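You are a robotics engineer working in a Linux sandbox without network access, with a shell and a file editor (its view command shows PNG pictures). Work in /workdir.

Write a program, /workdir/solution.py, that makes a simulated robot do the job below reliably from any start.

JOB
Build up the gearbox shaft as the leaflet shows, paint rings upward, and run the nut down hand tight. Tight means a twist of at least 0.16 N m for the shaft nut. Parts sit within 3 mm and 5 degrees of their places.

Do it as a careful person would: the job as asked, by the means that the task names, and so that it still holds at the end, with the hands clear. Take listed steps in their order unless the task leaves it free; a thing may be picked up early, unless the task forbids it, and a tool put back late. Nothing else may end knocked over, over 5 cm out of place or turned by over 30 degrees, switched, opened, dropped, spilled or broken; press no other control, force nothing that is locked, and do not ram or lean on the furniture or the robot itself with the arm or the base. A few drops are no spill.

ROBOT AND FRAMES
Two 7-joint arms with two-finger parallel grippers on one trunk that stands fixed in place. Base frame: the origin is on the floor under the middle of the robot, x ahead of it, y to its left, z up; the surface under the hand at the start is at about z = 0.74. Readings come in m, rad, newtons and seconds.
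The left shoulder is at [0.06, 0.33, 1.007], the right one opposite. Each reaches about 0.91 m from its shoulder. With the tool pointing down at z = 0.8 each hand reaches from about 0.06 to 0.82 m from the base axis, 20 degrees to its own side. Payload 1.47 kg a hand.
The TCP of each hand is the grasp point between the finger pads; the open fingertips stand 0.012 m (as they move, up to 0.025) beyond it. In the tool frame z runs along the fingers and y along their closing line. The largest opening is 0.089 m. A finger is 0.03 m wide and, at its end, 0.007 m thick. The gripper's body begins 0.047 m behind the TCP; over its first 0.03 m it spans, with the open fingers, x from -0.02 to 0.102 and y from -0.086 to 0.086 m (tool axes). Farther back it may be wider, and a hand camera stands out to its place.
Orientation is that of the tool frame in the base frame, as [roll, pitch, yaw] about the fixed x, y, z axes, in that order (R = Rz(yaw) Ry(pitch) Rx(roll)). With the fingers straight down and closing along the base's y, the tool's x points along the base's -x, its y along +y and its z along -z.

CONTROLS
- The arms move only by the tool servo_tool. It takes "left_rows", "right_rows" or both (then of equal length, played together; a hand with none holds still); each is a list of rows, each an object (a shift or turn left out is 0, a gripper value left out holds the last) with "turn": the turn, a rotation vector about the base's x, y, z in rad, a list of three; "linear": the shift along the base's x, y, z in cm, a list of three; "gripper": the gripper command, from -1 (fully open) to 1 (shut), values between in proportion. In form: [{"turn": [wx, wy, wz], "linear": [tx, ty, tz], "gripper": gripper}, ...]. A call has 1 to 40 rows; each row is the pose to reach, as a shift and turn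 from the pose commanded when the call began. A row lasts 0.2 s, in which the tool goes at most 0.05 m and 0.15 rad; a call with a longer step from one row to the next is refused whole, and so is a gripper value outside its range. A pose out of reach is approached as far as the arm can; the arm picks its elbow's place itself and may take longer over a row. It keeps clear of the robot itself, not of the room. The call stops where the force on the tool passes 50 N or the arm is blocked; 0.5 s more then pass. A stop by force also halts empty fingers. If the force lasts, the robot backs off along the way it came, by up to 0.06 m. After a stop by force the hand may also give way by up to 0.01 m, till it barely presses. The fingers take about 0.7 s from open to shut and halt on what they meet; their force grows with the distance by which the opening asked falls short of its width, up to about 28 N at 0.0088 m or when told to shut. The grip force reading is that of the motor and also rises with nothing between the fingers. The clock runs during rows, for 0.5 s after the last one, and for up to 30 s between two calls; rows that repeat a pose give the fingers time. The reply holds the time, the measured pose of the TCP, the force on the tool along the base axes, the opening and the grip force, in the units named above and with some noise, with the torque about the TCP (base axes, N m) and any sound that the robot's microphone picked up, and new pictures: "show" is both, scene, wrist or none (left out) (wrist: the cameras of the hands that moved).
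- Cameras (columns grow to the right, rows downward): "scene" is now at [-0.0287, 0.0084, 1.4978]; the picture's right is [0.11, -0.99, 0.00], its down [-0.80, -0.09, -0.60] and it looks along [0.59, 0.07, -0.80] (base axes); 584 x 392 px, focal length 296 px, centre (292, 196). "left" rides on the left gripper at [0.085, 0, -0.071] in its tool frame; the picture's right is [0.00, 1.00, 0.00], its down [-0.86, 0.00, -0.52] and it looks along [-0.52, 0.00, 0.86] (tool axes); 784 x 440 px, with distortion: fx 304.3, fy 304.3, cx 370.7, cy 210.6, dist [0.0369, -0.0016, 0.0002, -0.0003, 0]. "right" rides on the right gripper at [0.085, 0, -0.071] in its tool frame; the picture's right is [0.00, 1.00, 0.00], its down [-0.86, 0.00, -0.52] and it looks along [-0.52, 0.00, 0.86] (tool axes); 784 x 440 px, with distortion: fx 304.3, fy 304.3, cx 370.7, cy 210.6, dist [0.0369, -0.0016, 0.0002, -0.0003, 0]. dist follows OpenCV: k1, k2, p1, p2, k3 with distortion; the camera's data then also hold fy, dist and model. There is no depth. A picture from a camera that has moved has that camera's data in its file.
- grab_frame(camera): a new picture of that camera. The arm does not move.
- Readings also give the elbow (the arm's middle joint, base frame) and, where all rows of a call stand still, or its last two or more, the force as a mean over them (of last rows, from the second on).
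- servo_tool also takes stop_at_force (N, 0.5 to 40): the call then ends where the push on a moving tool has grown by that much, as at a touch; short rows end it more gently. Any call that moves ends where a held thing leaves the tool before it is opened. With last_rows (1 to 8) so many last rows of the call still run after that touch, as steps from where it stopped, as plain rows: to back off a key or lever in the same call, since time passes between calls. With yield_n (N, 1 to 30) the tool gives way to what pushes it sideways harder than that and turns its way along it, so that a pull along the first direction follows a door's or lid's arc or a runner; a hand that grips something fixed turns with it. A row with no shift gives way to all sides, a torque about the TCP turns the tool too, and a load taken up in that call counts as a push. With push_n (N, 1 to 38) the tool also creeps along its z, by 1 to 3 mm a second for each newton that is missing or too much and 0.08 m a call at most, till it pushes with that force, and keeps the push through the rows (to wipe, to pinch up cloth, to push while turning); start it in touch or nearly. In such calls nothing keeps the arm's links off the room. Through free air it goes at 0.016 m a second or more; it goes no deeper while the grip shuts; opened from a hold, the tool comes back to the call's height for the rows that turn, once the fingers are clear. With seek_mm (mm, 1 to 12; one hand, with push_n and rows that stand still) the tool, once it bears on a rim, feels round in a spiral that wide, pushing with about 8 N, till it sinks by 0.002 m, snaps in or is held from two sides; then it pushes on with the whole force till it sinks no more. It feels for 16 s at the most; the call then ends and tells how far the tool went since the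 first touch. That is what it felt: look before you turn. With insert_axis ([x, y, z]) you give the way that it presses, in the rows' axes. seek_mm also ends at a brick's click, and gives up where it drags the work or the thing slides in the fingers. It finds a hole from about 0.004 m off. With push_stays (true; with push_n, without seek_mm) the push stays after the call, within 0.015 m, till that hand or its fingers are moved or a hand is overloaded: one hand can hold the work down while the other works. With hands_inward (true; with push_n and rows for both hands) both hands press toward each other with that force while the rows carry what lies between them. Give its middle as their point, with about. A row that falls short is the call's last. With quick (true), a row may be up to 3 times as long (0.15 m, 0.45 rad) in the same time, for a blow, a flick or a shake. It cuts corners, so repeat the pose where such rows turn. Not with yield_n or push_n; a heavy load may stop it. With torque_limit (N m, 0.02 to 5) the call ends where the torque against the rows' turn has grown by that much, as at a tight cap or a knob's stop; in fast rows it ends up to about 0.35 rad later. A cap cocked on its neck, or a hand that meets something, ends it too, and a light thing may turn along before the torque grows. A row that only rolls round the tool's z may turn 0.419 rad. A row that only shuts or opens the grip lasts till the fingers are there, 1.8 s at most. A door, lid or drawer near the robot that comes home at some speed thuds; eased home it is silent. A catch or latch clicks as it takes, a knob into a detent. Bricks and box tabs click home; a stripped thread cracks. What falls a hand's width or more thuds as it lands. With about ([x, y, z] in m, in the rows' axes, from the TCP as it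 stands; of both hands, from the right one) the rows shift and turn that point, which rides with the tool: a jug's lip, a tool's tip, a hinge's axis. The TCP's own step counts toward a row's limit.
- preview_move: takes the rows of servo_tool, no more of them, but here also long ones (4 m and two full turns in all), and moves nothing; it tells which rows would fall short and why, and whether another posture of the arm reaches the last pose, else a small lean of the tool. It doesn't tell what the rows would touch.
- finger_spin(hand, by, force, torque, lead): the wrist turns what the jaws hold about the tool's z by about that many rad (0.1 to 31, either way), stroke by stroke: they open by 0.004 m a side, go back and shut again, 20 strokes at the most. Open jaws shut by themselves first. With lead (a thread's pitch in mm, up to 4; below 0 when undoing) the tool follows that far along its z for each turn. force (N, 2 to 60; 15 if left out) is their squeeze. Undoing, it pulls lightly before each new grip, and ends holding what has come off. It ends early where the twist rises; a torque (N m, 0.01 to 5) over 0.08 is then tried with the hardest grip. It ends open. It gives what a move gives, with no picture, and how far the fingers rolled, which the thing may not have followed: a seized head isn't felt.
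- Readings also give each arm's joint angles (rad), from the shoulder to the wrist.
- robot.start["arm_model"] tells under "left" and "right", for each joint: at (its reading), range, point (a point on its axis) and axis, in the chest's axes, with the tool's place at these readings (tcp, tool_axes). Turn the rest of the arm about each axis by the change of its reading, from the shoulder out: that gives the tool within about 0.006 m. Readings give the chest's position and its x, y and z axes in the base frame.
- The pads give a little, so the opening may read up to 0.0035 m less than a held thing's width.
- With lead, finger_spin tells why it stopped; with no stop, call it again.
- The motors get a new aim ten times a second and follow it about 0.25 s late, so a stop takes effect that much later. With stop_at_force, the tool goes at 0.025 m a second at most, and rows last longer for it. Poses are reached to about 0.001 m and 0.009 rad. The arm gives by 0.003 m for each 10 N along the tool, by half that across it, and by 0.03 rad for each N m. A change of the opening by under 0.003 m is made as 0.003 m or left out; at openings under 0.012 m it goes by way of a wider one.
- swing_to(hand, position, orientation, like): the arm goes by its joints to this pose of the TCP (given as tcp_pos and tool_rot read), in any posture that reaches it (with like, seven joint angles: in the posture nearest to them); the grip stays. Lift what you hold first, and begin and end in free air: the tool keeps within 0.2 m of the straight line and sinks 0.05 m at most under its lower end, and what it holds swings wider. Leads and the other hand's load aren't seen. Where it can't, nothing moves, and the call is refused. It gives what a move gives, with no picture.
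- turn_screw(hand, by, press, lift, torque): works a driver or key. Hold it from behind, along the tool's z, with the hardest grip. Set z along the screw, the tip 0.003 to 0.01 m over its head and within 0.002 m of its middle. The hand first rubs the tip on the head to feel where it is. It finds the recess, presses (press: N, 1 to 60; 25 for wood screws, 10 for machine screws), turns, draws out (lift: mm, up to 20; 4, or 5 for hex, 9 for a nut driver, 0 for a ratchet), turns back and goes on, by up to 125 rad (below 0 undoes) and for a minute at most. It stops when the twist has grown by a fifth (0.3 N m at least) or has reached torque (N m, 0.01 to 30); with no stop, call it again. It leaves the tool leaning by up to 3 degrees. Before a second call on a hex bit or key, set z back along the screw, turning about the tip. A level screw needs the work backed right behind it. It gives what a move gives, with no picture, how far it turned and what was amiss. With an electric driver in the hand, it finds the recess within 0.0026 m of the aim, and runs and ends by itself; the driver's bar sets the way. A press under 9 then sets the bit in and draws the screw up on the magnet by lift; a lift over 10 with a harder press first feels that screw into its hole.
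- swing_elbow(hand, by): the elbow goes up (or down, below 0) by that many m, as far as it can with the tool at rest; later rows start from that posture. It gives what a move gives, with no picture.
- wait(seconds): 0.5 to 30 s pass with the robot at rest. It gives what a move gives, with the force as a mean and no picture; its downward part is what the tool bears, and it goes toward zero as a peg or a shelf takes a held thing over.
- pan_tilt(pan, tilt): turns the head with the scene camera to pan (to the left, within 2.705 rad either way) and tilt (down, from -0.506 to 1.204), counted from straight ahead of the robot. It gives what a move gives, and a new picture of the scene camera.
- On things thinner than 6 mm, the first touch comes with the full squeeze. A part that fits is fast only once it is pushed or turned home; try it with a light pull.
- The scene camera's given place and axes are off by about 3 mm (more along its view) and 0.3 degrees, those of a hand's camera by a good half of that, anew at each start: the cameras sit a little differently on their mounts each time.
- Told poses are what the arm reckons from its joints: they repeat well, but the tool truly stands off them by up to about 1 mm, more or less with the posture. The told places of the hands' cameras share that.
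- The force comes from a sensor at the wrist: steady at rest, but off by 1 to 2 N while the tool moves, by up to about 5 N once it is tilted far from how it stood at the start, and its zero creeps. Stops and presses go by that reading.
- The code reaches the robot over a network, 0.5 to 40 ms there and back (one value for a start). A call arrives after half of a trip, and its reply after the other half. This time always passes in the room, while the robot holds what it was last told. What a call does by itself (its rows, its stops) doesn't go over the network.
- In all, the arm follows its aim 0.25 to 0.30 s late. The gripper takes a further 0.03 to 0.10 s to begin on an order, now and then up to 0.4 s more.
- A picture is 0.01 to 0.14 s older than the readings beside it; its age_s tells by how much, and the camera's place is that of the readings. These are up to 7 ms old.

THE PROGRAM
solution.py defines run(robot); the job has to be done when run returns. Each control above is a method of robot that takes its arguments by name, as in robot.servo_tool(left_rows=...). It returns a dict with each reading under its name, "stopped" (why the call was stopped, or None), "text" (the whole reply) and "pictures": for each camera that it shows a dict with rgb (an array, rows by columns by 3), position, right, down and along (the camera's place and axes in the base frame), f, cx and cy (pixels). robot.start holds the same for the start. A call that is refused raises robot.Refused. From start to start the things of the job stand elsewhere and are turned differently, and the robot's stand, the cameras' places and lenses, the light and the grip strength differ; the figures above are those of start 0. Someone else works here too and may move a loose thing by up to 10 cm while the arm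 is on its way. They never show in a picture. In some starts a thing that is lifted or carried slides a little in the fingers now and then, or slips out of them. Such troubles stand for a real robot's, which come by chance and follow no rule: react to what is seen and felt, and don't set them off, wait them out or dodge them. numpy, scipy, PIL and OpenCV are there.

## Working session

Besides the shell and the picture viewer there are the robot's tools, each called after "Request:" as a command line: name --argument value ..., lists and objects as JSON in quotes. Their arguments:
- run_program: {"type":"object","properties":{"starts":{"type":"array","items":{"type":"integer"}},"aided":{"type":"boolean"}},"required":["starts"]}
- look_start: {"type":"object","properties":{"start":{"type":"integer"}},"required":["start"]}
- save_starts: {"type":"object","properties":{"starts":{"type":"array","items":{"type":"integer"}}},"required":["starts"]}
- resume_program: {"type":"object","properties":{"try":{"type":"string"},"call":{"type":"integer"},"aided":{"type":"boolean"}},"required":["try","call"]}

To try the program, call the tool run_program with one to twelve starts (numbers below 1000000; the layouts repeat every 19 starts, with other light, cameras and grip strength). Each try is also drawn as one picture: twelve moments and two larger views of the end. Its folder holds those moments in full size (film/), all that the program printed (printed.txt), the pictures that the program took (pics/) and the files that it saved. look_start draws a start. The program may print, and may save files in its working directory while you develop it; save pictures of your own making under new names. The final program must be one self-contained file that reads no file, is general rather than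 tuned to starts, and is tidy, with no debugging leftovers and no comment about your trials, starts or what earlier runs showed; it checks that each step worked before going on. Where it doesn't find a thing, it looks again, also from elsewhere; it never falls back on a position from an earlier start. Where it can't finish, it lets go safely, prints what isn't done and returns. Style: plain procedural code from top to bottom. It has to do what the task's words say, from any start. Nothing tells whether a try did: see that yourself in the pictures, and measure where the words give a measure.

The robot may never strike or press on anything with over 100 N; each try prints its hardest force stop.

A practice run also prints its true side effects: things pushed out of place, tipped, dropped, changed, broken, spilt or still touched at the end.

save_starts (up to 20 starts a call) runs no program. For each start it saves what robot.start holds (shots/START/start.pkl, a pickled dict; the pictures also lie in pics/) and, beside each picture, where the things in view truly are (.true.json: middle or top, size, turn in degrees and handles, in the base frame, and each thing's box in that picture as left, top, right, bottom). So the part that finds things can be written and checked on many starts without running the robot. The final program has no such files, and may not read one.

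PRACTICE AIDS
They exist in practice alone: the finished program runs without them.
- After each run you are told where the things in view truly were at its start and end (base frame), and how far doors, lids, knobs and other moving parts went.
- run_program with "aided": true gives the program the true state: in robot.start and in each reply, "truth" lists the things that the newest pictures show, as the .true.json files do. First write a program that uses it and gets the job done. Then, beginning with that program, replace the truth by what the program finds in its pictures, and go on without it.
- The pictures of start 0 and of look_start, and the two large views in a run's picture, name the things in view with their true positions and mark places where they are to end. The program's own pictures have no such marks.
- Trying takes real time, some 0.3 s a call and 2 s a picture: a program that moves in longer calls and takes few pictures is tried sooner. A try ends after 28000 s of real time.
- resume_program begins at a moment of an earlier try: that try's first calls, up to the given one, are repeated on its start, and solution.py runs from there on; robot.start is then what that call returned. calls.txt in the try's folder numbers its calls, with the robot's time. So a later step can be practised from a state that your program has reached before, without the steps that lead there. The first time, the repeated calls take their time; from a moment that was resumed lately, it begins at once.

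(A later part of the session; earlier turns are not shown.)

```bash
cd /workdir && ls . dev src && wc -l src/*.py && cat src/a_head.py src/b_motion.py
```

```text
.:
__pycache__
dev
final.sh
mk.sh
pics
runs
shots
solution.py
src
start0
v

dev:
base.py
col.py
col2.py
collect.py
ed.py
geo.py
lib.py
mkclose.py
mont.py
overlay.py
rz.py
show1.py
show2.py
show3.py
show4.py
show5.py
stats.py
t.py
tcal.py
tcarry.py
tclose.py
tdet.py
tleaf.py
tnut.py
tplan.py
x1.py
x2.py
x3.py

src:
a_head.py
b_motion.py
c_vision.py
d_find.py
e_job.py
  110 src/a_head.py
  268 src/b_motion.py
  183 src/c_vision.py
  189 src/d_find.py
  436 src/e_job.py
 1186 total
"""Builds up the gearbox output shaft and runs its nut down hand tight."""
from types import SimpleNamespace

import cv2
import numpy as np
from scipy import ndimage
from scipy.optimize import least_squares
from scipy.spatial.transform import Rotation
from scipy.stats import siegelslopes

MM = 0.001
TABLE = 0.74
UP = np.array([0.0, 0.0, 1.0])
HANDS = {"left": 1, "right": -1}
FULL_OPEN = 0.089
LEAN = 0.75
LEANS = (LEAN, 0.4, 0.0)
SHAFT_TOP = 0.231
OVER_TIP = 0.243
THREAD = 0.214
HIGH = TABLE + 0.30
PARKED = (0.36, 0.75, 1.10, 0.6, 0.0)
REST_HEIGHT = 0.012
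HOVER = 0.07
CARRY = 0.046
PITCH = 2.0
HAND_TIGHT = 0.3
PROBES = [(0, 0), (2, 0), (-2, 0), (0, 2), (0, -2), (4, 0), (-4, 0), (7, 0), (-7, 0)]
SURVEY = [(-0.12, 0.36), (0.12, 0.36), (0.12, 0.11), (-0.12, 0.11)]

# Ranges of redness, yellowness and lightness, as colour_maps() measures them.
COLOURS = {
    "wood": ((-0.12, 0.12), (0.16, 0.55), (3.2, 5.2)),
    "dark": ((-0.08, 0.10), (-0.14, 0.12), (0.0, 4.8)),
    "steel": ((-0.08, 0.06), (-0.08, 0.11), (4.3, 6.0)),
    "white": ((-0.06, 0.06), (-0.06, 0.10), (5.1, 6.0)),
    "paper": ((-0.12, 0.06), (-0.04, 0.18), (4.8, 6.0)),
    "cream": ((-0.20, -0.04), (0.11, 0.38), (5.1, 6.0)),
    "copper": ((0.02, 0.30), (0.57, 1.10), (3.7, 5.4)),
    "brass": ((-0.70, -0.12), (0.55, 1.70), (4.0, 5.6)),
    "nut": ((-0.60, -0.20), (0.45, 1.10), (4.2, 6.0)),
    "yellow": ((-1.10, -0.30), (0.60, 2.00), (5.0, 6.0)),
    "red": ((0.40, 1.40), (-0.05, 0.30), (3.8, 5.2)),
    "green": ((-1.60, -0.45), (0.20, 0.90), (4.5, 5.6)),
    "blue": ((-0.45, 0.02), (-0.90, -0.25), (4.3, 5.5)),
    "plate": ((-0.45, 0.05), (-0.80, -0.15), (3.2, 5.0)),
}


class Trouble(Exception):
    """A step did not work out."""


class Slipped(Trouble):
    """The held part left the fingers."""


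class Hopeless(Exception):
    """Trying again will not help."""


def part_kind(name, radius, height, bore, grip, bands, rims, levels=(0.0,)):
    """Sizes come in mm. grip is the height of the fingers' lowest point over the part's underside.

    bands are circles (colour, radius, height) and rims are sharp edges (radius, height).
    levels are the heights over the table at which such a part may lie.
    """
    return SimpleNamespace(name=name, radius=radius * MM, height=height * MM, bore=bore * MM, grip=grip * MM,
                           bands=[(colour, r * MM, z * MM) for colour, r, z in bands],
                           rims=np.array(rims) * MM, levels=levels)


WASHER = part_kind("thrust washer", 24, 4, 12.8, -3.5,
                   [("copper", 21, 4), ("copper", 16, 4), ("wood", 3, 4)],
                   [(13.1, 4), (23.9, 4)], (REST_HEIGHT, 0.0))
NEEDLES = part_kind("needle bearing", 16, 28, 12.8, 12,
                    [("cream", 14.4, 28)], [(12.7, 28), (16, 28)])
RED = part_kind("red gear", 41.5, 28, 16.3, 3,
                [("red", 34.3, 15)], [(16.2, 27.5), (21.8, 28), (36.4, 15)])
RING = part_kind("synchro ring", 27, 8, 22.3, 1.2,
                 [("brass", 24, 8), ("wood", 10, 0)], [(22.25, 8), (25.3, 8)])
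HUB = part_kind("synchro hub", 26.5, 12, 12.8, 2,
                [("dark", 23, 12), ("dark", 19, 12), ("dark", 15.5, 12)], [(13, 12), (26, 12)])
SLEEVE = part_kind("shift sleeve", 32, 24, 27.1, 2,
                   [("dark", 29.6, 24)], [(27.1, 24), (31.9, 24), (27.1, 0), (31.9, 0)])
YELLOW = part_kind("yellow gear", 36.5, 28, 16.3, 8,
                   [("yellow", 28.3, 23)], [(16.9, 28), (31.25, 23)])
GREEN = part_kind("green gear", 32, 19, 11.3, 2,
                  [("green", 21, 14)], [(11.2, 19), (16, 19), (23.9, 14)])
SPACER = part_kind("spacer tube", 15.5, 16, 11.3, 2.5,
                   [("steel", 13.5, 16)], [(11.2, 16), (15.4, 16)])
BLUE = part_kind("blue gear", 29, 19, 11.3, 2,
                 [("blue", 21, 14)], [(11.3, 19), (16.2, 19), (24.1, 14)])
BEARING = part_kind("ball bearing", 23.5, 14, 10.3, 2,
                    [("steel", 21.4, 14), ("dark", 16.7, 14), ("steel", 12.2, 14)],
                    [(10.25, 13.5), (13.75, 14), (19.6, 14), (23.3, 14)])
WHITE = part_kind("white gear", 26.5, 19, 10.3, 2,
                  [("white", 20.4, 14), ("steel", 14.5, 19)], [(10.25, 18.5), (22.6, 14)])
LOCK = part_kind("lock washer", 17, 4, 8.3, -3.5,
                 [("dark", 14.5, 4), ("dark", 11, 4), ("wood", 3, 4)], [(7.3, 4), (17, 4)], (REST_HEIGHT, 0.0))
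NUT = part_kind("shaft nut", 13.5, 14, 8.1, 3,
                [("nut", 11, 14)], [(8.1, 14)])
KINDS = [WASHER, NEEDLES, RED, RING, HUB, SLEEVE, YELLOW, GREEN, SPACER, BLUE, BEARING, WHITE, LOCK, NUT]
SHAFT_FOOT = part_kind("shaft", 36, 19, 0, 0, [("plate", 47, 12), ("dark", 32, 19)], [(36, 19), (36, 8)])

# The leaflet's order: each part, the height at which its close fit begins, and that of its seat, in mm.
STEPS = [(WASHER, 122, 46), (NEEDLES, 122, 50), (RED, 78, 50), (RING, 78, 70), (HUB, 122, 78),
         (SLEEVE, 90, 70), (RING, 94, 90), (NEEDLES, 122, 90), (YELLOW, 118, 90), (WASHER, 122, 118),
         (GREEN, 176, 122), (SPACER, 176, 141), (BLUE, 176, 157), (BEARING, 207, 176), (WHITE, 207, 190),
         (LOCK, 231, 209), (NUT, 231, 214)]


# ---------------------------------------------------------------- arm geometry
# A pose is (x, y, z, yaw, lean): the TCP, the way the hand faces, and how far
# the fingers lean forward from straight down.

def heading(yaw):
    return np.array([np.cos(yaw), np.sin(yaw), 0.0])


def unit(vector):
    return vector / max(np.linalg.norm(vector), 1e-9)


def tool_axes(pose):
    ahead, lean = heading(pose[3]), pose[4]
    z = np.sin(lean) * ahead - np.cos(lean) * UP
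    x = -np.cos(lean) * ahead - np.sin(lean) * UP
    return np.column_stack([x, heading(pose[3] + np.pi / 2), z])


def shifted(pose, shift):
    return np.r_[pose[:3] + shift, pose[3:]]


def to_polar(arm, pose):
    """The pose as reach, bearing, height, twist and lean about the shoulder.

    The wrist's end stop lies at twist 0, so twist runs from 0 to a full turn.
    """
    x, y = pose[:2] - arm.shoulder[:2]
    bearing = np.arctan2(y, x)
    twist = arm.side * (pose[3] - bearing) % (2 * np.pi)
    return np.array([np.hypot(x, y), arm.side * bearing, pose[2], twist, pose[4]])


def from_polar(arm, polar):
    reach, bearing, z, twist, lean = polar
    x, y, _ = arm.shoulder + reach * heading(arm.side * bearing)
    return np.array([x, y, z, arm.side * (bearing + twist), lean])


def yaw_at(arm, point, twist):
    x, y = point[:2] - arm.shoulder[:2]
    return np.arctan2(y, x) + arm.side * twist


def fingertip(width):
    """How far the fingertips stand beyond the TCP; they swing on parallel links."""
    return np.sqrt(0.0547 ** 2 - (width / 2 - 0.0095) ** 2) - 0.0297


def finger_drop(lean, width):
    """How far the fingers' lowest point lies under the TCP."""
    return fingertip(width) * np.cos(lean) + 0.0158 * abs(np.sin(lean))


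def forearm(arm, wrist):
    """The forearm's direction, with the elbow up."""
    x, y, z = wrist - arm.shoulder
    span = np.linalg.norm([x, y, z])
    bend = np.arccos(np.clip((0.351 ** 2 + span ** 2 - 0.298 ** 2) / (0.702 * span), -1, 1))
    rise = np.arctan2(z, np.hypot(x, y)) - bend - 0.22
    return np.cos(rise) * heading(np.arctan2(y, x)) + np.sin(rise) * UP


def wrist_of(arm, pose):
    z = tool_axes(pose)[:, 2]
    flange = pose[:3] - 0.247 * z
    along = forearm(arm, flange)
    return flange - 0.076 * unit(along - (along @ z) * z)


def in_reach(arm, pose):
    return 0.19 < np.linalg.norm(wrist_of(arm, pose) - arm.shoulder) < 0.641


def is_easy(arm, pose):
    """Whether the pose is in reach and keeps off the wrist's end stop."""
    return in_reach(arm, pose) and 0.35 < to_polar(arm, pose)[3] < 5.93


def hand_balls(width):
    """Balls (x, y, z, radius) that fill the gripper, in the tool frame."""
    half, tip = width / 2 / MM, fingertip(width) / MM
    finger = [(x, half + 4, tip - z, 4) for x in (-12, -4, 4, 12) for z in (4, 12, 20, 28, 36)]
    finger += [(x, half + 7, tip - z, 7) for x in (-4, 4) for z in (13, 23, 33)]
    finger += [(x, half + 11, tip - 45, 9) for x in (-7, 7)]
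    finger += [(0, half + 26, tip - 58, 11), (0, half + 34, tip - 74, 12)]
    finger += [(4, 28, -72, 28), (4, 22, -110, 32)]
    middle = [(4, 0, -72, 28), (-40, 0, -98, 26), (91, 0, -83, 22), (60, 0, -110, 12)]
    middle += [(0, 0, z, 46) for z in (-150, -185, -220, -255)]
    return np.array(finger + [(x, -y, z, r) for x, y, z, r in finger] + middle) * MM


def arm_balls(arm, pose, width):
    """Balls that fill gripper, wrist, forearm and the held part."""
    balls = hand_balls(width)
    balls[:, :3] = pose[:3] + balls[:, :3] @ tool_axes(pose).T
    wrist = wrist_of(arm, pose)
    along = forearm(arm, wrist)
    more = [(*(wrist - back * along), 0.07) for back in np.arange(0, 0.3, 0.05)]
    if arm.load:
        middle = pose[:3] + (0.008 - arm.load.grip - finger_drop(pose[4], width)) * UP
        more += [(*(middle + (arm.load.radius - 0.007) * heading(a)), 0.01) for a in np.arange(0, 6.2, 0.4)]
    return np.vstack([balls, more])


def clearance(balls, posts):
    """The least gap between balls and upright posts (x, y, radius, top)."""
    aside = np.linalg.norm(balls[:, None, :2] - posts[:, :2], axis=2) - posts[:, 2]
    above = balls[:, None, 2] - posts[:, 3]
    return (np.hypot(aside.clip(0), above.clip(0)) - balls[:, None, 3]).min()


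def obstacles(job, but=None):
    """Posts that stand for the shaft, its plate, the leaflet and the loose things."""
    posts = [(*job.shaft[:2], 0.013, TABLE + SHAFT_TOP), (*job.shaft[:2], 0.043, TABLE + 0.12),
             (*job.shaft[:2], 0.033, TABLE + job.stack)]
    posts += [(job.shaft[0] + x, job.shaft[1] + y, 0.036, TABLE + 0.013) for x in (-0.037, 0.037) for y in (-0.037, 0.037)]
    posts += [(x, y, 0.017, z) for x, y, z in job.leaflet]
    posts += [(x, y, 0.028, z + 0.004) for x, y, z in job.rests]
    posts += [(*thing.at[:2], thing.kind.radius, thing.at[2] + thing.kind.height)
              for thing in job.things if thing is not but]
    return np.array(posts)


def raised(arm, polar, height):
    """The polar pose at that height or over it, drawn in or out till it is in reach."""
    for change in sorted(np.arange(-0.25, 0.15, 0.01), key=abs):
        moved = np.r_[polar[0] + change, polar[1], max(polar[2], height), polar[3:]]
        if in_reach(arm, from_polar(arm, moved)):
            break
    return moved


def sweep(arm, corners):
    """Poses, one a row, that lead through polar poses."""
    poses = []
    for a, b in zip(corners, corners[1:]):
        reach, bearing, z, twist, lean = b - a
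        length = np.linalg.norm([reach, bearing * max(a[0], b[0]), z])
        count = int(np.ceil(max(length / 0.035, np.hypot(bearing + twist, lean) / 0.13) - 1e-3))
        poses += [from_polar(arm, a + (b - a) * (k + 1) / count) for k in range(count)]
    return poses or [from_polar(arm, corners[-1])]


def routes(arm, goal):
    """Ways to goal, the lowest first."""
    a, b = to_polar(arm, arm.pose), to_polar(arm, goal)
    ways, lean = [], a[4] if arm.load else 0.0
    if abs(a[3] - b[3]) < 2.5 or arm.load:
        ways += [[raised(arm, a, z), raised(arm, b, z)] for z in sorted((0, TABLE + 0.13, b[2], HIGH))]
    ways.append([raised(arm, a, HIGH), np.r_[PARKED[:3], a[3], lean], np.r_[PARKED[:3], b[3], lean],
                 raised(arm, b, HIGH)])
    return [sweep(arm, [a] + way + [b]) for way in ways]


# ---------------------------------------------------------------- moving

def reading(job, arm, name):
    return np.array(job.reply[f"{arm.name}_{name}"], float)


def opening(job, arm):
    return float(job.reply[f"{arm.name}_grip_width"])


def measured_axes(job, arm):
    return Rotation.from_euler("xyz", reading(job, arm, "tool_rot")).as_matrix()


def take_stock(job, arm):
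    """Take the measured pose for the commanded one."""
    arm.axes = measured_axes(job, arm)
    yaw = np.arctan2(-arm.axes[0, 1], arm.axes[1, 1])
    lean = np.arctan2(arm.axes[:, 2] @ heading(yaw), -arm.axes[2, 2])
    arm.pose = np.r_[reading(job, arm, "tcp_pos"), yaw, lean]


def rows_for(arm, poses):
    rows, last = [], np.zeros(3)
    for pose in poses:
        turn = Rotation.from_matrix(tool_axes(pose) @ arm.axes.T).as_rotvec()
        last = min((turn, turn - 2 * np.pi * unit(turn)), key=lambda t: np.linalg.norm(t - last))
        rows.append({"linear": (100 * (pose[:3] - arm.pose[:3])).tolist(), "turn": last.tolist()})
    return rows


def can_follow(job, arm, poses):
    picks = np.unique(np.linspace(0, len(poses) - 1, 40).round().astype(int))
    try:
        reply = job.robot.preview_move(**{f"{arm.name}_rows": rows_for(arm, [poses[k] for k in picks])})
    except job.robot.Refused:
        return False
    return "fall short" not in reply["text"]


def follow(job, arm, poses, width=None, **options):
    """Play the poses as rows. Returns why the arm was stopped, or None."""
    while poses:
        rows = rows_for(arm, poses[:40])
        rows = rows[:next((k for k, row in enumerate(rows) if np.linalg.norm(row["turn"]) > 2.0), 40)]
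        if width is not None:
            rows[0]["gripper"] = float(np.clip(1 - 2 * width / FULL_OPEN, -1, 1))
        job.reply = job.robot.servo_tool(**{f"{arm.name}_rows": rows}, **options)
        start, end, poses = arm.pose, poses[len(rows) - 1], poses[len(rows):]
        arm.pose, arm.axes = end, tool_axes(end)
        stopped, tcp = job.reply["stopped"], reading(job, arm, "tcp_pos")
        if stopped and "row's line" in stopped and np.allclose(start[3:], end[3:]):
            way = unit(end[:3] - start[:3])
            arm.pose = shifted(start, way * ((tcp - start[:3]) @ way))
            return stopped
        if stopped or np.linalg.norm(tcp - end[:3]) > 0.004:
            take_stock(job, arm)
            return stopped or "the arm fell short"
    return None


def slide(job, arm, goal, step=0.02, rest=0, **options):
    """Move in a straight line, at most step a row, and stay for rest rows."""
    change = goal - arm.pose
    change[3] = (change[3] + np.pi) % (2 * np.pi) - np.pi
    count = int(max(np.linalg.norm(change[:3]) / step, np.linalg.norm(change[3:]) / 0.12)) + 1
    poses = [arm.pose + change * min(k + 1, count) / count for k in range(count + rest)]
    return follow(job, arm, poses, **options)


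def travel(job, arm, goal, width=None, onward=(), ways=()):
    """Go to goal, with the other arm out of the way, if the poses onward can be followed from there."""
    for other in job.arms:
        if other is not arm:
            park(job, other)
    return take_way(job, arm, [*ways, *routes(arm, goal)], width, onward)


def take_way(job, arm, ways, width=None, onward=()):
    """Follow the first of those ways that is in reach and touches nothing. Returns whether there is one."""
    posts, widest = obstacles(job), max(width or 0.0, opening(job, arm))
    margin = min(0.012, *(clearance(arm_balls(arm, pose, widest), posts) - 0.002 for pose in (arm.pose, ways[0][-1])))
    for poses in ways:
        if (all(in_reach(arm, pose) and clearance(arm_balls(arm, pose, widest), posts) > margin for pose in poses)
                and can_follow(job, arm, poses + list(onward))):
            stopped = follow(job, arm, poses + poses[-1:], width)
            if arm.load:
                check_hold(job, arm)
            if stopped:
                raise Trouble(stopped)
            return True
    return False


def is_wound(job, arm):
    return abs(reading(job, arm, "joint angles")[2]) > 0.4


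def park(job, arm):
    """Take the arm to its side and unwind its shoulder there: its readings agree best within one posture."""
    goal = from_polar(arm, np.r_[PARKED[:3], to_polar(arm, arm.pose)[3], 0])
    if np.linalg.norm(goal[:3] - arm.pose[:3]) > 0.01 and not take_way(job, arm, routes(arm, goal)):
        raise Trouble(f"the {arm.name} arm finds no way back to its side")
    if is_wound(job, arm) and not arm.load:
        log("  unwind", arm.name, reading(job, arm, "joint angles"))
        like = [-PARKED[1], -0.2, 0.0, 2.0, 0.0, 1.4, float(reading(job, arm, "joint angles")[6])]
        job.reply = job.robot.swing_to(hand=arm.name, position=reading(job, arm, "tcp_pos").tolist(),
                                       orientation=reading(job, arm, "tool_rot").tolist(), like=like)
        take_stock(job, arm)
        log("  unwound", reading(job, arm, "joint angles"))
```

```bash
cd /workdir && cat src/e_job.py
```

```text
# ---------------------------------------------------------------- gripping

def finger_corner(lean, width):
    """How far the fingers' lowest corner lies ahead of the TCP."""
    return fingertip(width) * np.sin(lean) - 0.0158 * np.cos(lean)


def grip_pose(kind, at, yaw, lean):
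    """The pose that holds a part of that kind with the middle of its underside at that point."""
    width = 2 * kind.radius
    corner = finger_corner(lean, width)
    ahead = max(corner, 0.002) if lean > 0.6 else corner + 0.002 if lean > 0.2 else 0.0
    return np.r_[at - ahead * heading(yaw) + (kind.grip + finger_drop(lean, width)) * UP, yaw, lean]


def lean_for(kind):
    """The nut is held from straight above; for the rest the hand leans, to pass beside the shaft."""
    return 0.0 if kind is NUT else LEAN


def open_width(kind):
    return min(2 * kind.radius + 0.014, FULL_OPEN)


def set_grip(job, arm, width):
    follow(job, arm, [arm.pose] * 4, width)


def holds(job, arm, kind):
    return -0.004 < opening(job, arm) - 2 * kind.radius < 0.0015


def check_hold(job, arm):
    kind = arm.load
    if "left the tool" in (job.reply["stopped"] or "") or opening(job, arm) < kind.radius:
        log("SLIP", kind.name, (held_at(job, arm) - job.shaft) / MM, job.reply["clock"], job.reply["text"][-60:].split("\n")[-1])
        arm.load, job.last_seen = None, np.r_[arm.pose[:2], TABLE]
        raise Slipped(f"the {kind.name} slipped out of the fingers")


def held_at(job, arm):
    """Where the middle of the held part's underside is, by the arm's readings."""
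    return reading(job, arm, "tcp_pos") - grip_pose(arm.load, np.zeros(3), *arm.pose[3:])[:3]


def grips(job, thing, arms, lean):
    """The ways (arm, pose) to take the thing with that lean, the best first."""
    kind, posts, rated = thing.kind, obstacles(job, thing), []
    yaws = thing.angle + np.arange(0.5, 6) * np.pi / 3 if kind is NUT else np.arange(36) * np.pi / 18
    for arm in arms:
        for yaw in yaws:
            pose = grip_pose(kind, thing.at, yaw, lean)
            if is_easy(arm, pose) and is_easy(arm, shifted(pose, HOVER * UP)):
                room = clearance(arm_balls(arm, pose, open_width(kind)), posts)
                reach, _, _, twist, _ = to_polar(arm, pose)
                if room > 0.003:
                    rated.append((abs(twist - (np.pi if kind is NUT else 0.7)) + 6 * reach - 250 * min(room, 0.012), arm, pose))
    return [(arm, pose) for _, arm, pose in sorted(rated, key=lambda way: way[0])]


def pick(job, thing, ways):
    """Take the thing in the first of those ways that the arm can follow. Returns that arm, or None."""
    kind = thing.kind
    for arm, pose in ways[:15]:
        if travel(job, arm, shifted(pose, HOVER * UP), open_width(kind), onward=[pose]):
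            break
    else:
        return None
    seen = examine(look(job, arm), kind, thing.at)
    log("hover", arm.name, to_polar(arm, pose), (seen.at - thing.at)[:2] / MM, round(float(seen.score), 2))
    if (seen.score < 0.15 or np.linalg.norm(seen.at - thing.at) > 0.003) and not thing.doubted:
        thing.doubted = True
        raise Trouble(f"the {kind.name} may have moved")
    if (slide(job, arm, shifted(pose, 0.035 * UP), stop_at_force=8)
            or slide(job, arm, pose, 0.003, rest=1, stop_at_force=5)):
        height = reading(job, arm, "tcp_pos")[2] - pose[2]
        log("TOUCH", height / MM)
        slide(job, arm, shifted(pose, (HOVER if height > 0.003 else height + 0.001) * UP))
        if height > 0.003:
            raise Trouble(f"something is in the way at the {kind.name}")
    set_grip(job, arm, 0.0)
    state(job, arm, "gripped")
    if not holds(job, arm, kind):
        set_grip(job, arm, open_width(kind))
        slide(job, arm, shifted(pose, HOVER * UP))
        raise Trouble(f"the fingers missed the {kind.name}")
    forget(job, thing)
    if thing.at[2] > TABLE + 0.01:
        job.rests.append(thing.at)
    arm.load = kind
    follow(job, arm, [shifted(arm.pose, part * CARRY * UP) for part in (0.08, 0.2, 0.4, 0.7, 1)])
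    check_hold(job, arm)
    return arm


def forget(job, thing):
    job.things = [other for other in job.things if other is not thing]
    job.last_seen = np.r_[thing.at[:2], TABLE]


def lower(job, arm, height, step, force):
    """Lower the held part's underside to that height over the table. Returns the height that it got to."""
    goal = np.r_[arm.pose[:2], grip_pose(arm.load, (TABLE + height) * UP, *arm.pose[3:])[2:]]
    slide(job, arm, goal, step, stop_at_force=force)
    check_hold(job, arm)
    state(job, arm, f"lower {height / MM:.0f}: {(held_at(job, arm)[2] - TABLE) / MM:.1f}")
    return held_at(job, arm)[2] - TABLE


def let_go(job, arm, kind):
    slide(job, arm, np.r_[arm.pose[:2], reading(job, arm, "tcp_pos")[2], arm.pose[3:]], rest=3, width=open_width(kind))
    arm.load = None


def put_down(job, arm):
    """Lay the held part on a free spot of the table from which it is easy to take."""
    kind, lean = arm.load, min(LEANS, key=lambda lean: abs(lean - arm.pose[4]))
    spots = [job.shaft + [x, y, 0] for x in np.arange(-0.16, 0.1, 0.04) for y in np.arange(-0.4, 0.41, 0.04)]
    for spot in sorted(spots, key=lambda spot: np.linalg.norm(spot - arm.pose[:3])):
        if clearance(np.array([[*spot, kind.radius]]), obstacles(job)) < 0.025:
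            continue
        thing = SimpleNamespace(kind=kind, at=spot, angle=0.0, trust=20.0, sightings=[], doubted=False)
        if len(grips(job, thing, fitting_arms(job, kind), lean_for(kind))) < (3 if kind is NUT else 6):
            continue
        for _, pose in grips(job, thing, [arm], lean)[:3]:
            if travel(job, arm, shifted(pose, HOVER * UP), onward=[pose]):
                lower(job, arm, 0.015, 0.005, 6)
                lower(job, arm, -0.004, 0.002, 4)
                let_go(job, arm, kind)
                job.things.append(thing)
                slide(job, arm, shifted(pose, HOVER * UP))
                return
    raise Trouble(f"there is no room to lay the {kind.name} down")


def fetch(job, kind):
    """Find a part of that kind and lift it in the grip that it is fitted with. Returns the arm."""
    for arm in job.arms:
        if is_wound(job, arm):
            park(job, arm)
    if not any(thing.kind is kind for thing in job.things):
        search(job, kind)
    thing = max((thing for thing in job.things if thing.kind is kind), key=lambda thing: thing.trust)
    if not close_look(job, thing):
        forget(job, thing)
        raise Trouble(f"the {kind.name} is not where it was")
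    arm = pick(job, thing, grips(job, thing, fitting_arms(job, kind), lean_for(kind)))
    if arm:
        return arm
    for lean in LEANS:
        arm = pick(job, thing, grips(job, thing, job.arms, lean))
        if arm:
            put_down(job, arm)
            raise Trouble(f"the {kind.name} had to be laid in a handier place")
    raise Trouble(f"the {kind.name} is out of reach")


# ---------------------------------------------------------------- fitting

def over_shaft(job, arm, kind):
    """The poses that hold such a part just over the shaft's tip, the nearest first."""
    twists = (np.pi,) if kind is NUT else (0.5, 0.9, 5.7, 5.3)
    poses = [grip_pose(kind, job.shaft + OVER_TIP * UP, yaw_at(arm, job.shaft, twist), lean_for(kind))
             for twist in sorted(twists, key=lambda twist: abs(twist - to_polar(arm, arm.pose)[3]) > 2.6)]
    return [pose for pose in poses if is_easy(arm, pose)]


def fitting_arms(job, kind):
    return [arm for arm in job.arms if over_shaft(job, arm, kind)]


def exposure(arm, poses, posts):
    """How much of the way the held part spends high up or over other things."""
    points = np.array(poses)[:, :3]
    aside = np.linalg.norm(points[:, None, :2] - posts[:, :2], axis=2) - posts[:, 2] - arm.load.radius
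    return np.sum(3 * (points[:, 2] - TABLE - 0.03) + (0.5 - aside.min(1) / 0.02).clip(0, 1))


def low_routes(job, arm, goal):
    """Ways to goal that keep low over the table and rise only beside the shaft, the safest first."""
    start, end = to_polar(arm, arm.pose), to_polar(arm, goal)
    low, ways = shifted(goal, (CARRY - OVER_TIP) * UP), []
    for shift in np.vstack([distance * circle(12) for distance in (0.09, 0.115, 0.15, 0.2)]):
        foot = shifted(low, shift)
        aside = unit(np.cross(UP, (foot - arm.pose)[:3]))
        riser = np.r_[to_polar(arm, foot)[:3], end[3:]]
        for bend in (0, 0.04, -0.04, 0.08, -0.08, 0.15, -0.15):
            bow = np.r_[to_polar(arm, shifted((arm.pose + foot) / 2, bend * aside))[:3], (start + end)[3:] / 2]
            ways.append(sweep(arm, [start, bow, riser, np.r_[riser[:2], end[2:]], end]))
    posts = obstacles(job)
    return sorted(ways, key=lambda poses: exposure(arm, poses, posts))


def carry_to_shaft(job, arm):
    for goal in over_shaft(job, arm, arm.load):
        if travel(job, arm, goal, ways=low_routes(job, arm, goal)):
            return
    raise Trouble("there is no way to the shaft")


def feel(job, arm, middle, way, play):
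    """Move the held part sideways till its bore touches the shaft. Returns how far from middle that is."""
    start = (arm.pose - middle)[:3] @ way
    near = max(start, play - 0.002)
    steps = np.r_[np.arange(near, start, -0.004)[::-1], np.arange(near, play + 0.007, 0.0006)]
    touched = follow(job, arm, [shifted(middle, step * way) for step in steps], stop_at_force=2.5)
    check_hold(job, arm)
    if not touched:
        raise Trouble(f"the shaft is not inside the {arm.load.name}")
    return (reading(job, arm, "tcp_pos") - middle[:3]) @ way


def centre(job, arm):
    """Centre the held part round the thread by touch, and learn from that where the shaft is."""
    play, sound = arm.load.bore - 0.0076, True
    for way in (heading(arm.pose[3]), heading(arm.pose[3] + np.pi / 2)):
        middle = arm.pose
        ahead = feel(job, arm, middle, way, play)
        behind = feel(job, arm, middle, -way, 2 * play - ahead)
        sound = sound and abs((ahead + behind) / 2 - play) < 0.001
        log("  centre", round((ahead - behind) / 2 / MM, 2), "play", round(((ahead + behind) / 2 - play) / MM, 2))
        slide(job, arm, shifted(middle, (ahead - behind) / 2 * way), 0.006)
    log("  felt shaft", arm.name, (held_at(job, arm) - job.shaft)[:2] / MM)
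    if sound:
        job.felt.append(held_at(job, arm)[:2])
        job.shaft[:2] = np.median(job.felt, axis=0)


def slip_over_tip(job, arm):
    """Lower the held part over the shaft's tip; where it lands on the tip, try a little to each side."""
    over = arm.pose
    for ahead, aside in PROBES:
        slide(job, arm, shifted(over, MM * (ahead * heading(over[3]) + aside * heading(over[3] + np.pi / 2))))
        if lower(job, arm, THREAD, 0.002, 4) < SHAFT_TOP - 0.005:
            return
        slide(job, arm, shifted(arm.pose, 0.008 * UP))
    raise Trouble(f"the {arm.load.name} does not go over the shaft's tip")


def lead_down(job, arm, gate, seat):
    """Lead the held part from the thread down to its seat. Returns whether it was felt to land there."""
    kind = arm.load
    if kind is not LOCK:
        centre(job, arm)
    if gate < THREAD - 0.01:
        lower(job, arm, gate + 0.004, 0.005, 5)
    if kind is BEARING:
        lower(job, arm, gate - 0.008, 0.0015, 10)
        return False
    for force in (5, 8, 10):
        height = lower(job, arm, seat - 0.005, 0.002, force)
        if height < seat + 0.007:
            break
    spy(job, arm, "down")
    return abs(height - seat) < 0.0015


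def on_top(job, kind, yaw, lean, width):
    """The pose in which the fingers, astride the shaft, would touch such a part if it lay at table height."""
    ahead = max(finger_corner(lean, width), 0.0) * heading(yaw)
    return np.r_[job.shaft - ahead + (kind.height + finger_drop(lean, width)) * UP, yaw, lean]


def touch_top(job, arm, kind, seat):
    """Press lightly on the part that was just let go. Returns its underside's height."""
    width = 2 * kind.bore + (0.003 if kind.bore < 0.02 else -0.002)
    base = on_top(job, kind, arm.pose[3], lean_for(kind), width)
    height = arm.pose[2] - grip_pose(kind, job.shaft, *base[3:])[2]
    slide(job, arm, shifted(base, (height + 0.006) * UP), 0.008, width=open_width(kind))
    set_grip(job, arm, width)
    for step, force in ((0.002, 5), (0.001, 15)):
        slide(job, arm, shifted(base, (seat - 0.006) * UP), step, rest=1, stop_at_force=force)
        height = reading(job, arm, "tcp_pos")[2] - base[2]
        state(job, arm, f"PRESS {height / MM:.1f}")
        if height < seat + 0.0012:
            break
    slide(job, arm, shifted(base, (height + 0.005) * UP), 0.005)
    set_grip(job, arm, open_width(kind))
    return height


def press_bearing_home(job, seat):
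    """Push the bearing down its tight seat from straight above. Returns its underside's height."""
    width = 0.03
    for arm in nearest_first(job, job.shaft):
        base = on_top(job, BEARING, yaw_at(arm, job.shaft, 0.9), 0.0, width)
        over = shifted(base, (OVER_TIP - BEARING.height) * UP)
        if travel(job, arm, over, width):
            break
    else:
        raise Hopeless("no hand gets over the shaft")
    for turn in (0, 1.2, 0, 1.2):
        over[3] = base[3] + arm.side * turn
        slide(job, arm, over)
        slide(job, arm, np.r_[base[:3] + (seat - 0.006) * UP, over[3:]], 0.002, rest=1, stop_at_force=5)
        height = reading(job, arm, "tcp_pos")[2] - base[2]
        for force in (18, 28, 38, 38) if height > seat - 0.004 else ():
            job.reply = job.robot.servo_tool(**{f"{arm.name}_rows": [{}] * 15}, push_n=force, yield_n=1.5)
            take_stock(job, arm)
            sunk, height = height - (arm.pose[2] - base[2]), arm.pose[2] - base[2]
            state(job, arm, f"PRESS {force} {height / MM:.1f}")
            if height < seat + 0.002 and sunk < 0.0005:
                break
        slide(job, arm, np.r_[arm.pose[:2], over[2], arm.pose[3:]], 0.008)
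        if height < seat + 0.002:
            break
    return height


def take_up_again(job, arm, kind, height):
    """Grip a part that hangs on the shaft at that height."""
    slide(job, arm, grip_pose(kind, job.shaft + height * UP, arm.pose[3], lean_for(kind)), 0.003, stop_at_force=5)
    set_grip(job, arm, 0.0)
    arm.load = kind


def back_off(job, arm):
    """Leave the shaft: a leaning, empty hand draws back, any other goes up over the tip."""
    if arm.load:
        lower(job, arm, OVER_TIP, 0.005, 20)
    elif arm.pose[4] < LEAN / 2:
        slide(job, arm, shifted(arm.pose, 0.03 * UP), 0.008)
    else:
        slide(job, arm, shifted(arm.pose, 0.012 * UP), 0.006)
        slide(job, arm, shifted(arm.pose, 0.03 * UP - 0.09 * heading(arm.pose[3])), 0.025)


def seat_part(job, arm, gate, seat):
    """Bring the held part from over the shaft toward its seat. Returns the height at which it lies."""
    kind, height, lowest = arm.load, None, 0.0
    for _ in range(3):
        try:
            if height is None:
                slip_over_tip(job, arm)
            else:
                take_up_again(job, arm, kind, height)
                lower(job, arm, THREAD, 0.005, 20)
            landed, lowest = lead_down(job, arm, gate, seat), seat
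        except Slipped as trouble:
            print(trouble)
            landed = False
        let_go(job, arm, kind)
        if kind is BEARING:
            return gate
        height = seat if landed else max(lowest, touch_top(job, arm, kind, seat))
        if height < seat + 0.002:
            break
    return height


def spin(job, arm, by):
    """Turn the nut with the fingers. Returns whether it has come tight."""
    job.reply = job.robot.finger_spin(hand=arm.name, by=by, force=15, torque=HAND_TIGHT, lead=float(np.sign(by)) * PITCH)
    take_stock(job, arm)
    state(job, arm, f"spin {(arm.pose[2] - grip_pose(NUT, job.shaft, 0, 0)[2]) / MM:.1f}")
    arm.load = None
    return "torque asked for" in (job.reply["stopped"] or "")


def run_nut_down(job, arm, seat):
    """Set the held nut on the thread and spin it till it stays tight. Returns the height at which it sits."""
    slip_over_tip(job, arm)
    spy(job, arm, "down")
    for _ in range(6):
        if spin(job, arm, 25) and spin(job, arm, 1):
            return touch_top(job, arm, NUT, seat)
    raise Hopeless("the shaft nut does not come tight")


def fit(job, arm, gate, seat):
    """Bring the held part to its seat on the shaft and make sure that it is there."""
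    kind = arm.load
    carry_to_shaft(job, arm)
    spy(job, arm, "over")
    try:
        height = run_nut_down(job, arm, seat) if kind is NUT else seat_part(job, arm, gate, seat)
    finally:
        back_off(job, arm)
    if kind is BEARING:
        height = press_bearing_home(job, seat)
    if height < seat - 0.0025:
        raise Trouble(f"the {kind.name} is not on the shaft")
    if height > seat + 0.0025:
        raise Hopeless(f"the {kind.name} does not go down to its seat")
    job.stack = max(job.stack, seat + kind.height)


# ---------------------------------------------------------------- the job

def do_step(job, kind, gate, seat):
    for _ in range(10):
        try:
            for arm in job.arms:
                if arm.load:
                    put_down(job, arm)
            return fit(job, fetch(job, kind), gate, seat)
        except (Trouble, job.robot.Refused) as trouble:
            print(trouble)
    raise Hopeless(f"the {kind.name} could not be fitted")


def withdraw(job, arm):
    """Lay down what the hand holds and take it clear of the work."""
    for _ in range(3):
        try:
            if arm.load:
                put_down(job, arm)
            return park(job, arm)
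        except (Trouble, job.robot.Refused) as trouble:
            print(trouble)


def run(robot):
    arms = [SimpleNamespace(name=name, side=side, shoulder=np.array([0.06, 0.33 * side, 1.007]), load=None)
            for name, side in HANDS.items()]
    job = SimpleNamespace(robot=robot, reply=robot.start, arms=arms, mounts={name: np.zeros(6) for name in HANDS},
                          things=[], rests=[], felt=[], stack=0.046)
    for arm in arms:
        take_stock(job, arm)
        follow(job, arm, sweep(arm, [to_polar(arm, arm.pose), np.array(PARKED)]))
        park(job, arm)
    done = 0
    try:
        find_fixtures(job)
        job.last_seen = job.shaft
        survey(job)
        for kind, gate, seat in STEPS:
            do_step(job, kind, gate * MM, seat * MM)
            done += 1
        print("the shaft is built up and its nut is tight")
    except (Trouble, Hopeless, robot.Refused) as trouble:
        print(f"{trouble}; not fitted: " + ", ".join(kind.name for kind, _, _ in STEPS[done:]))
    for arm in arms:
        withdraw(job, arm)
```

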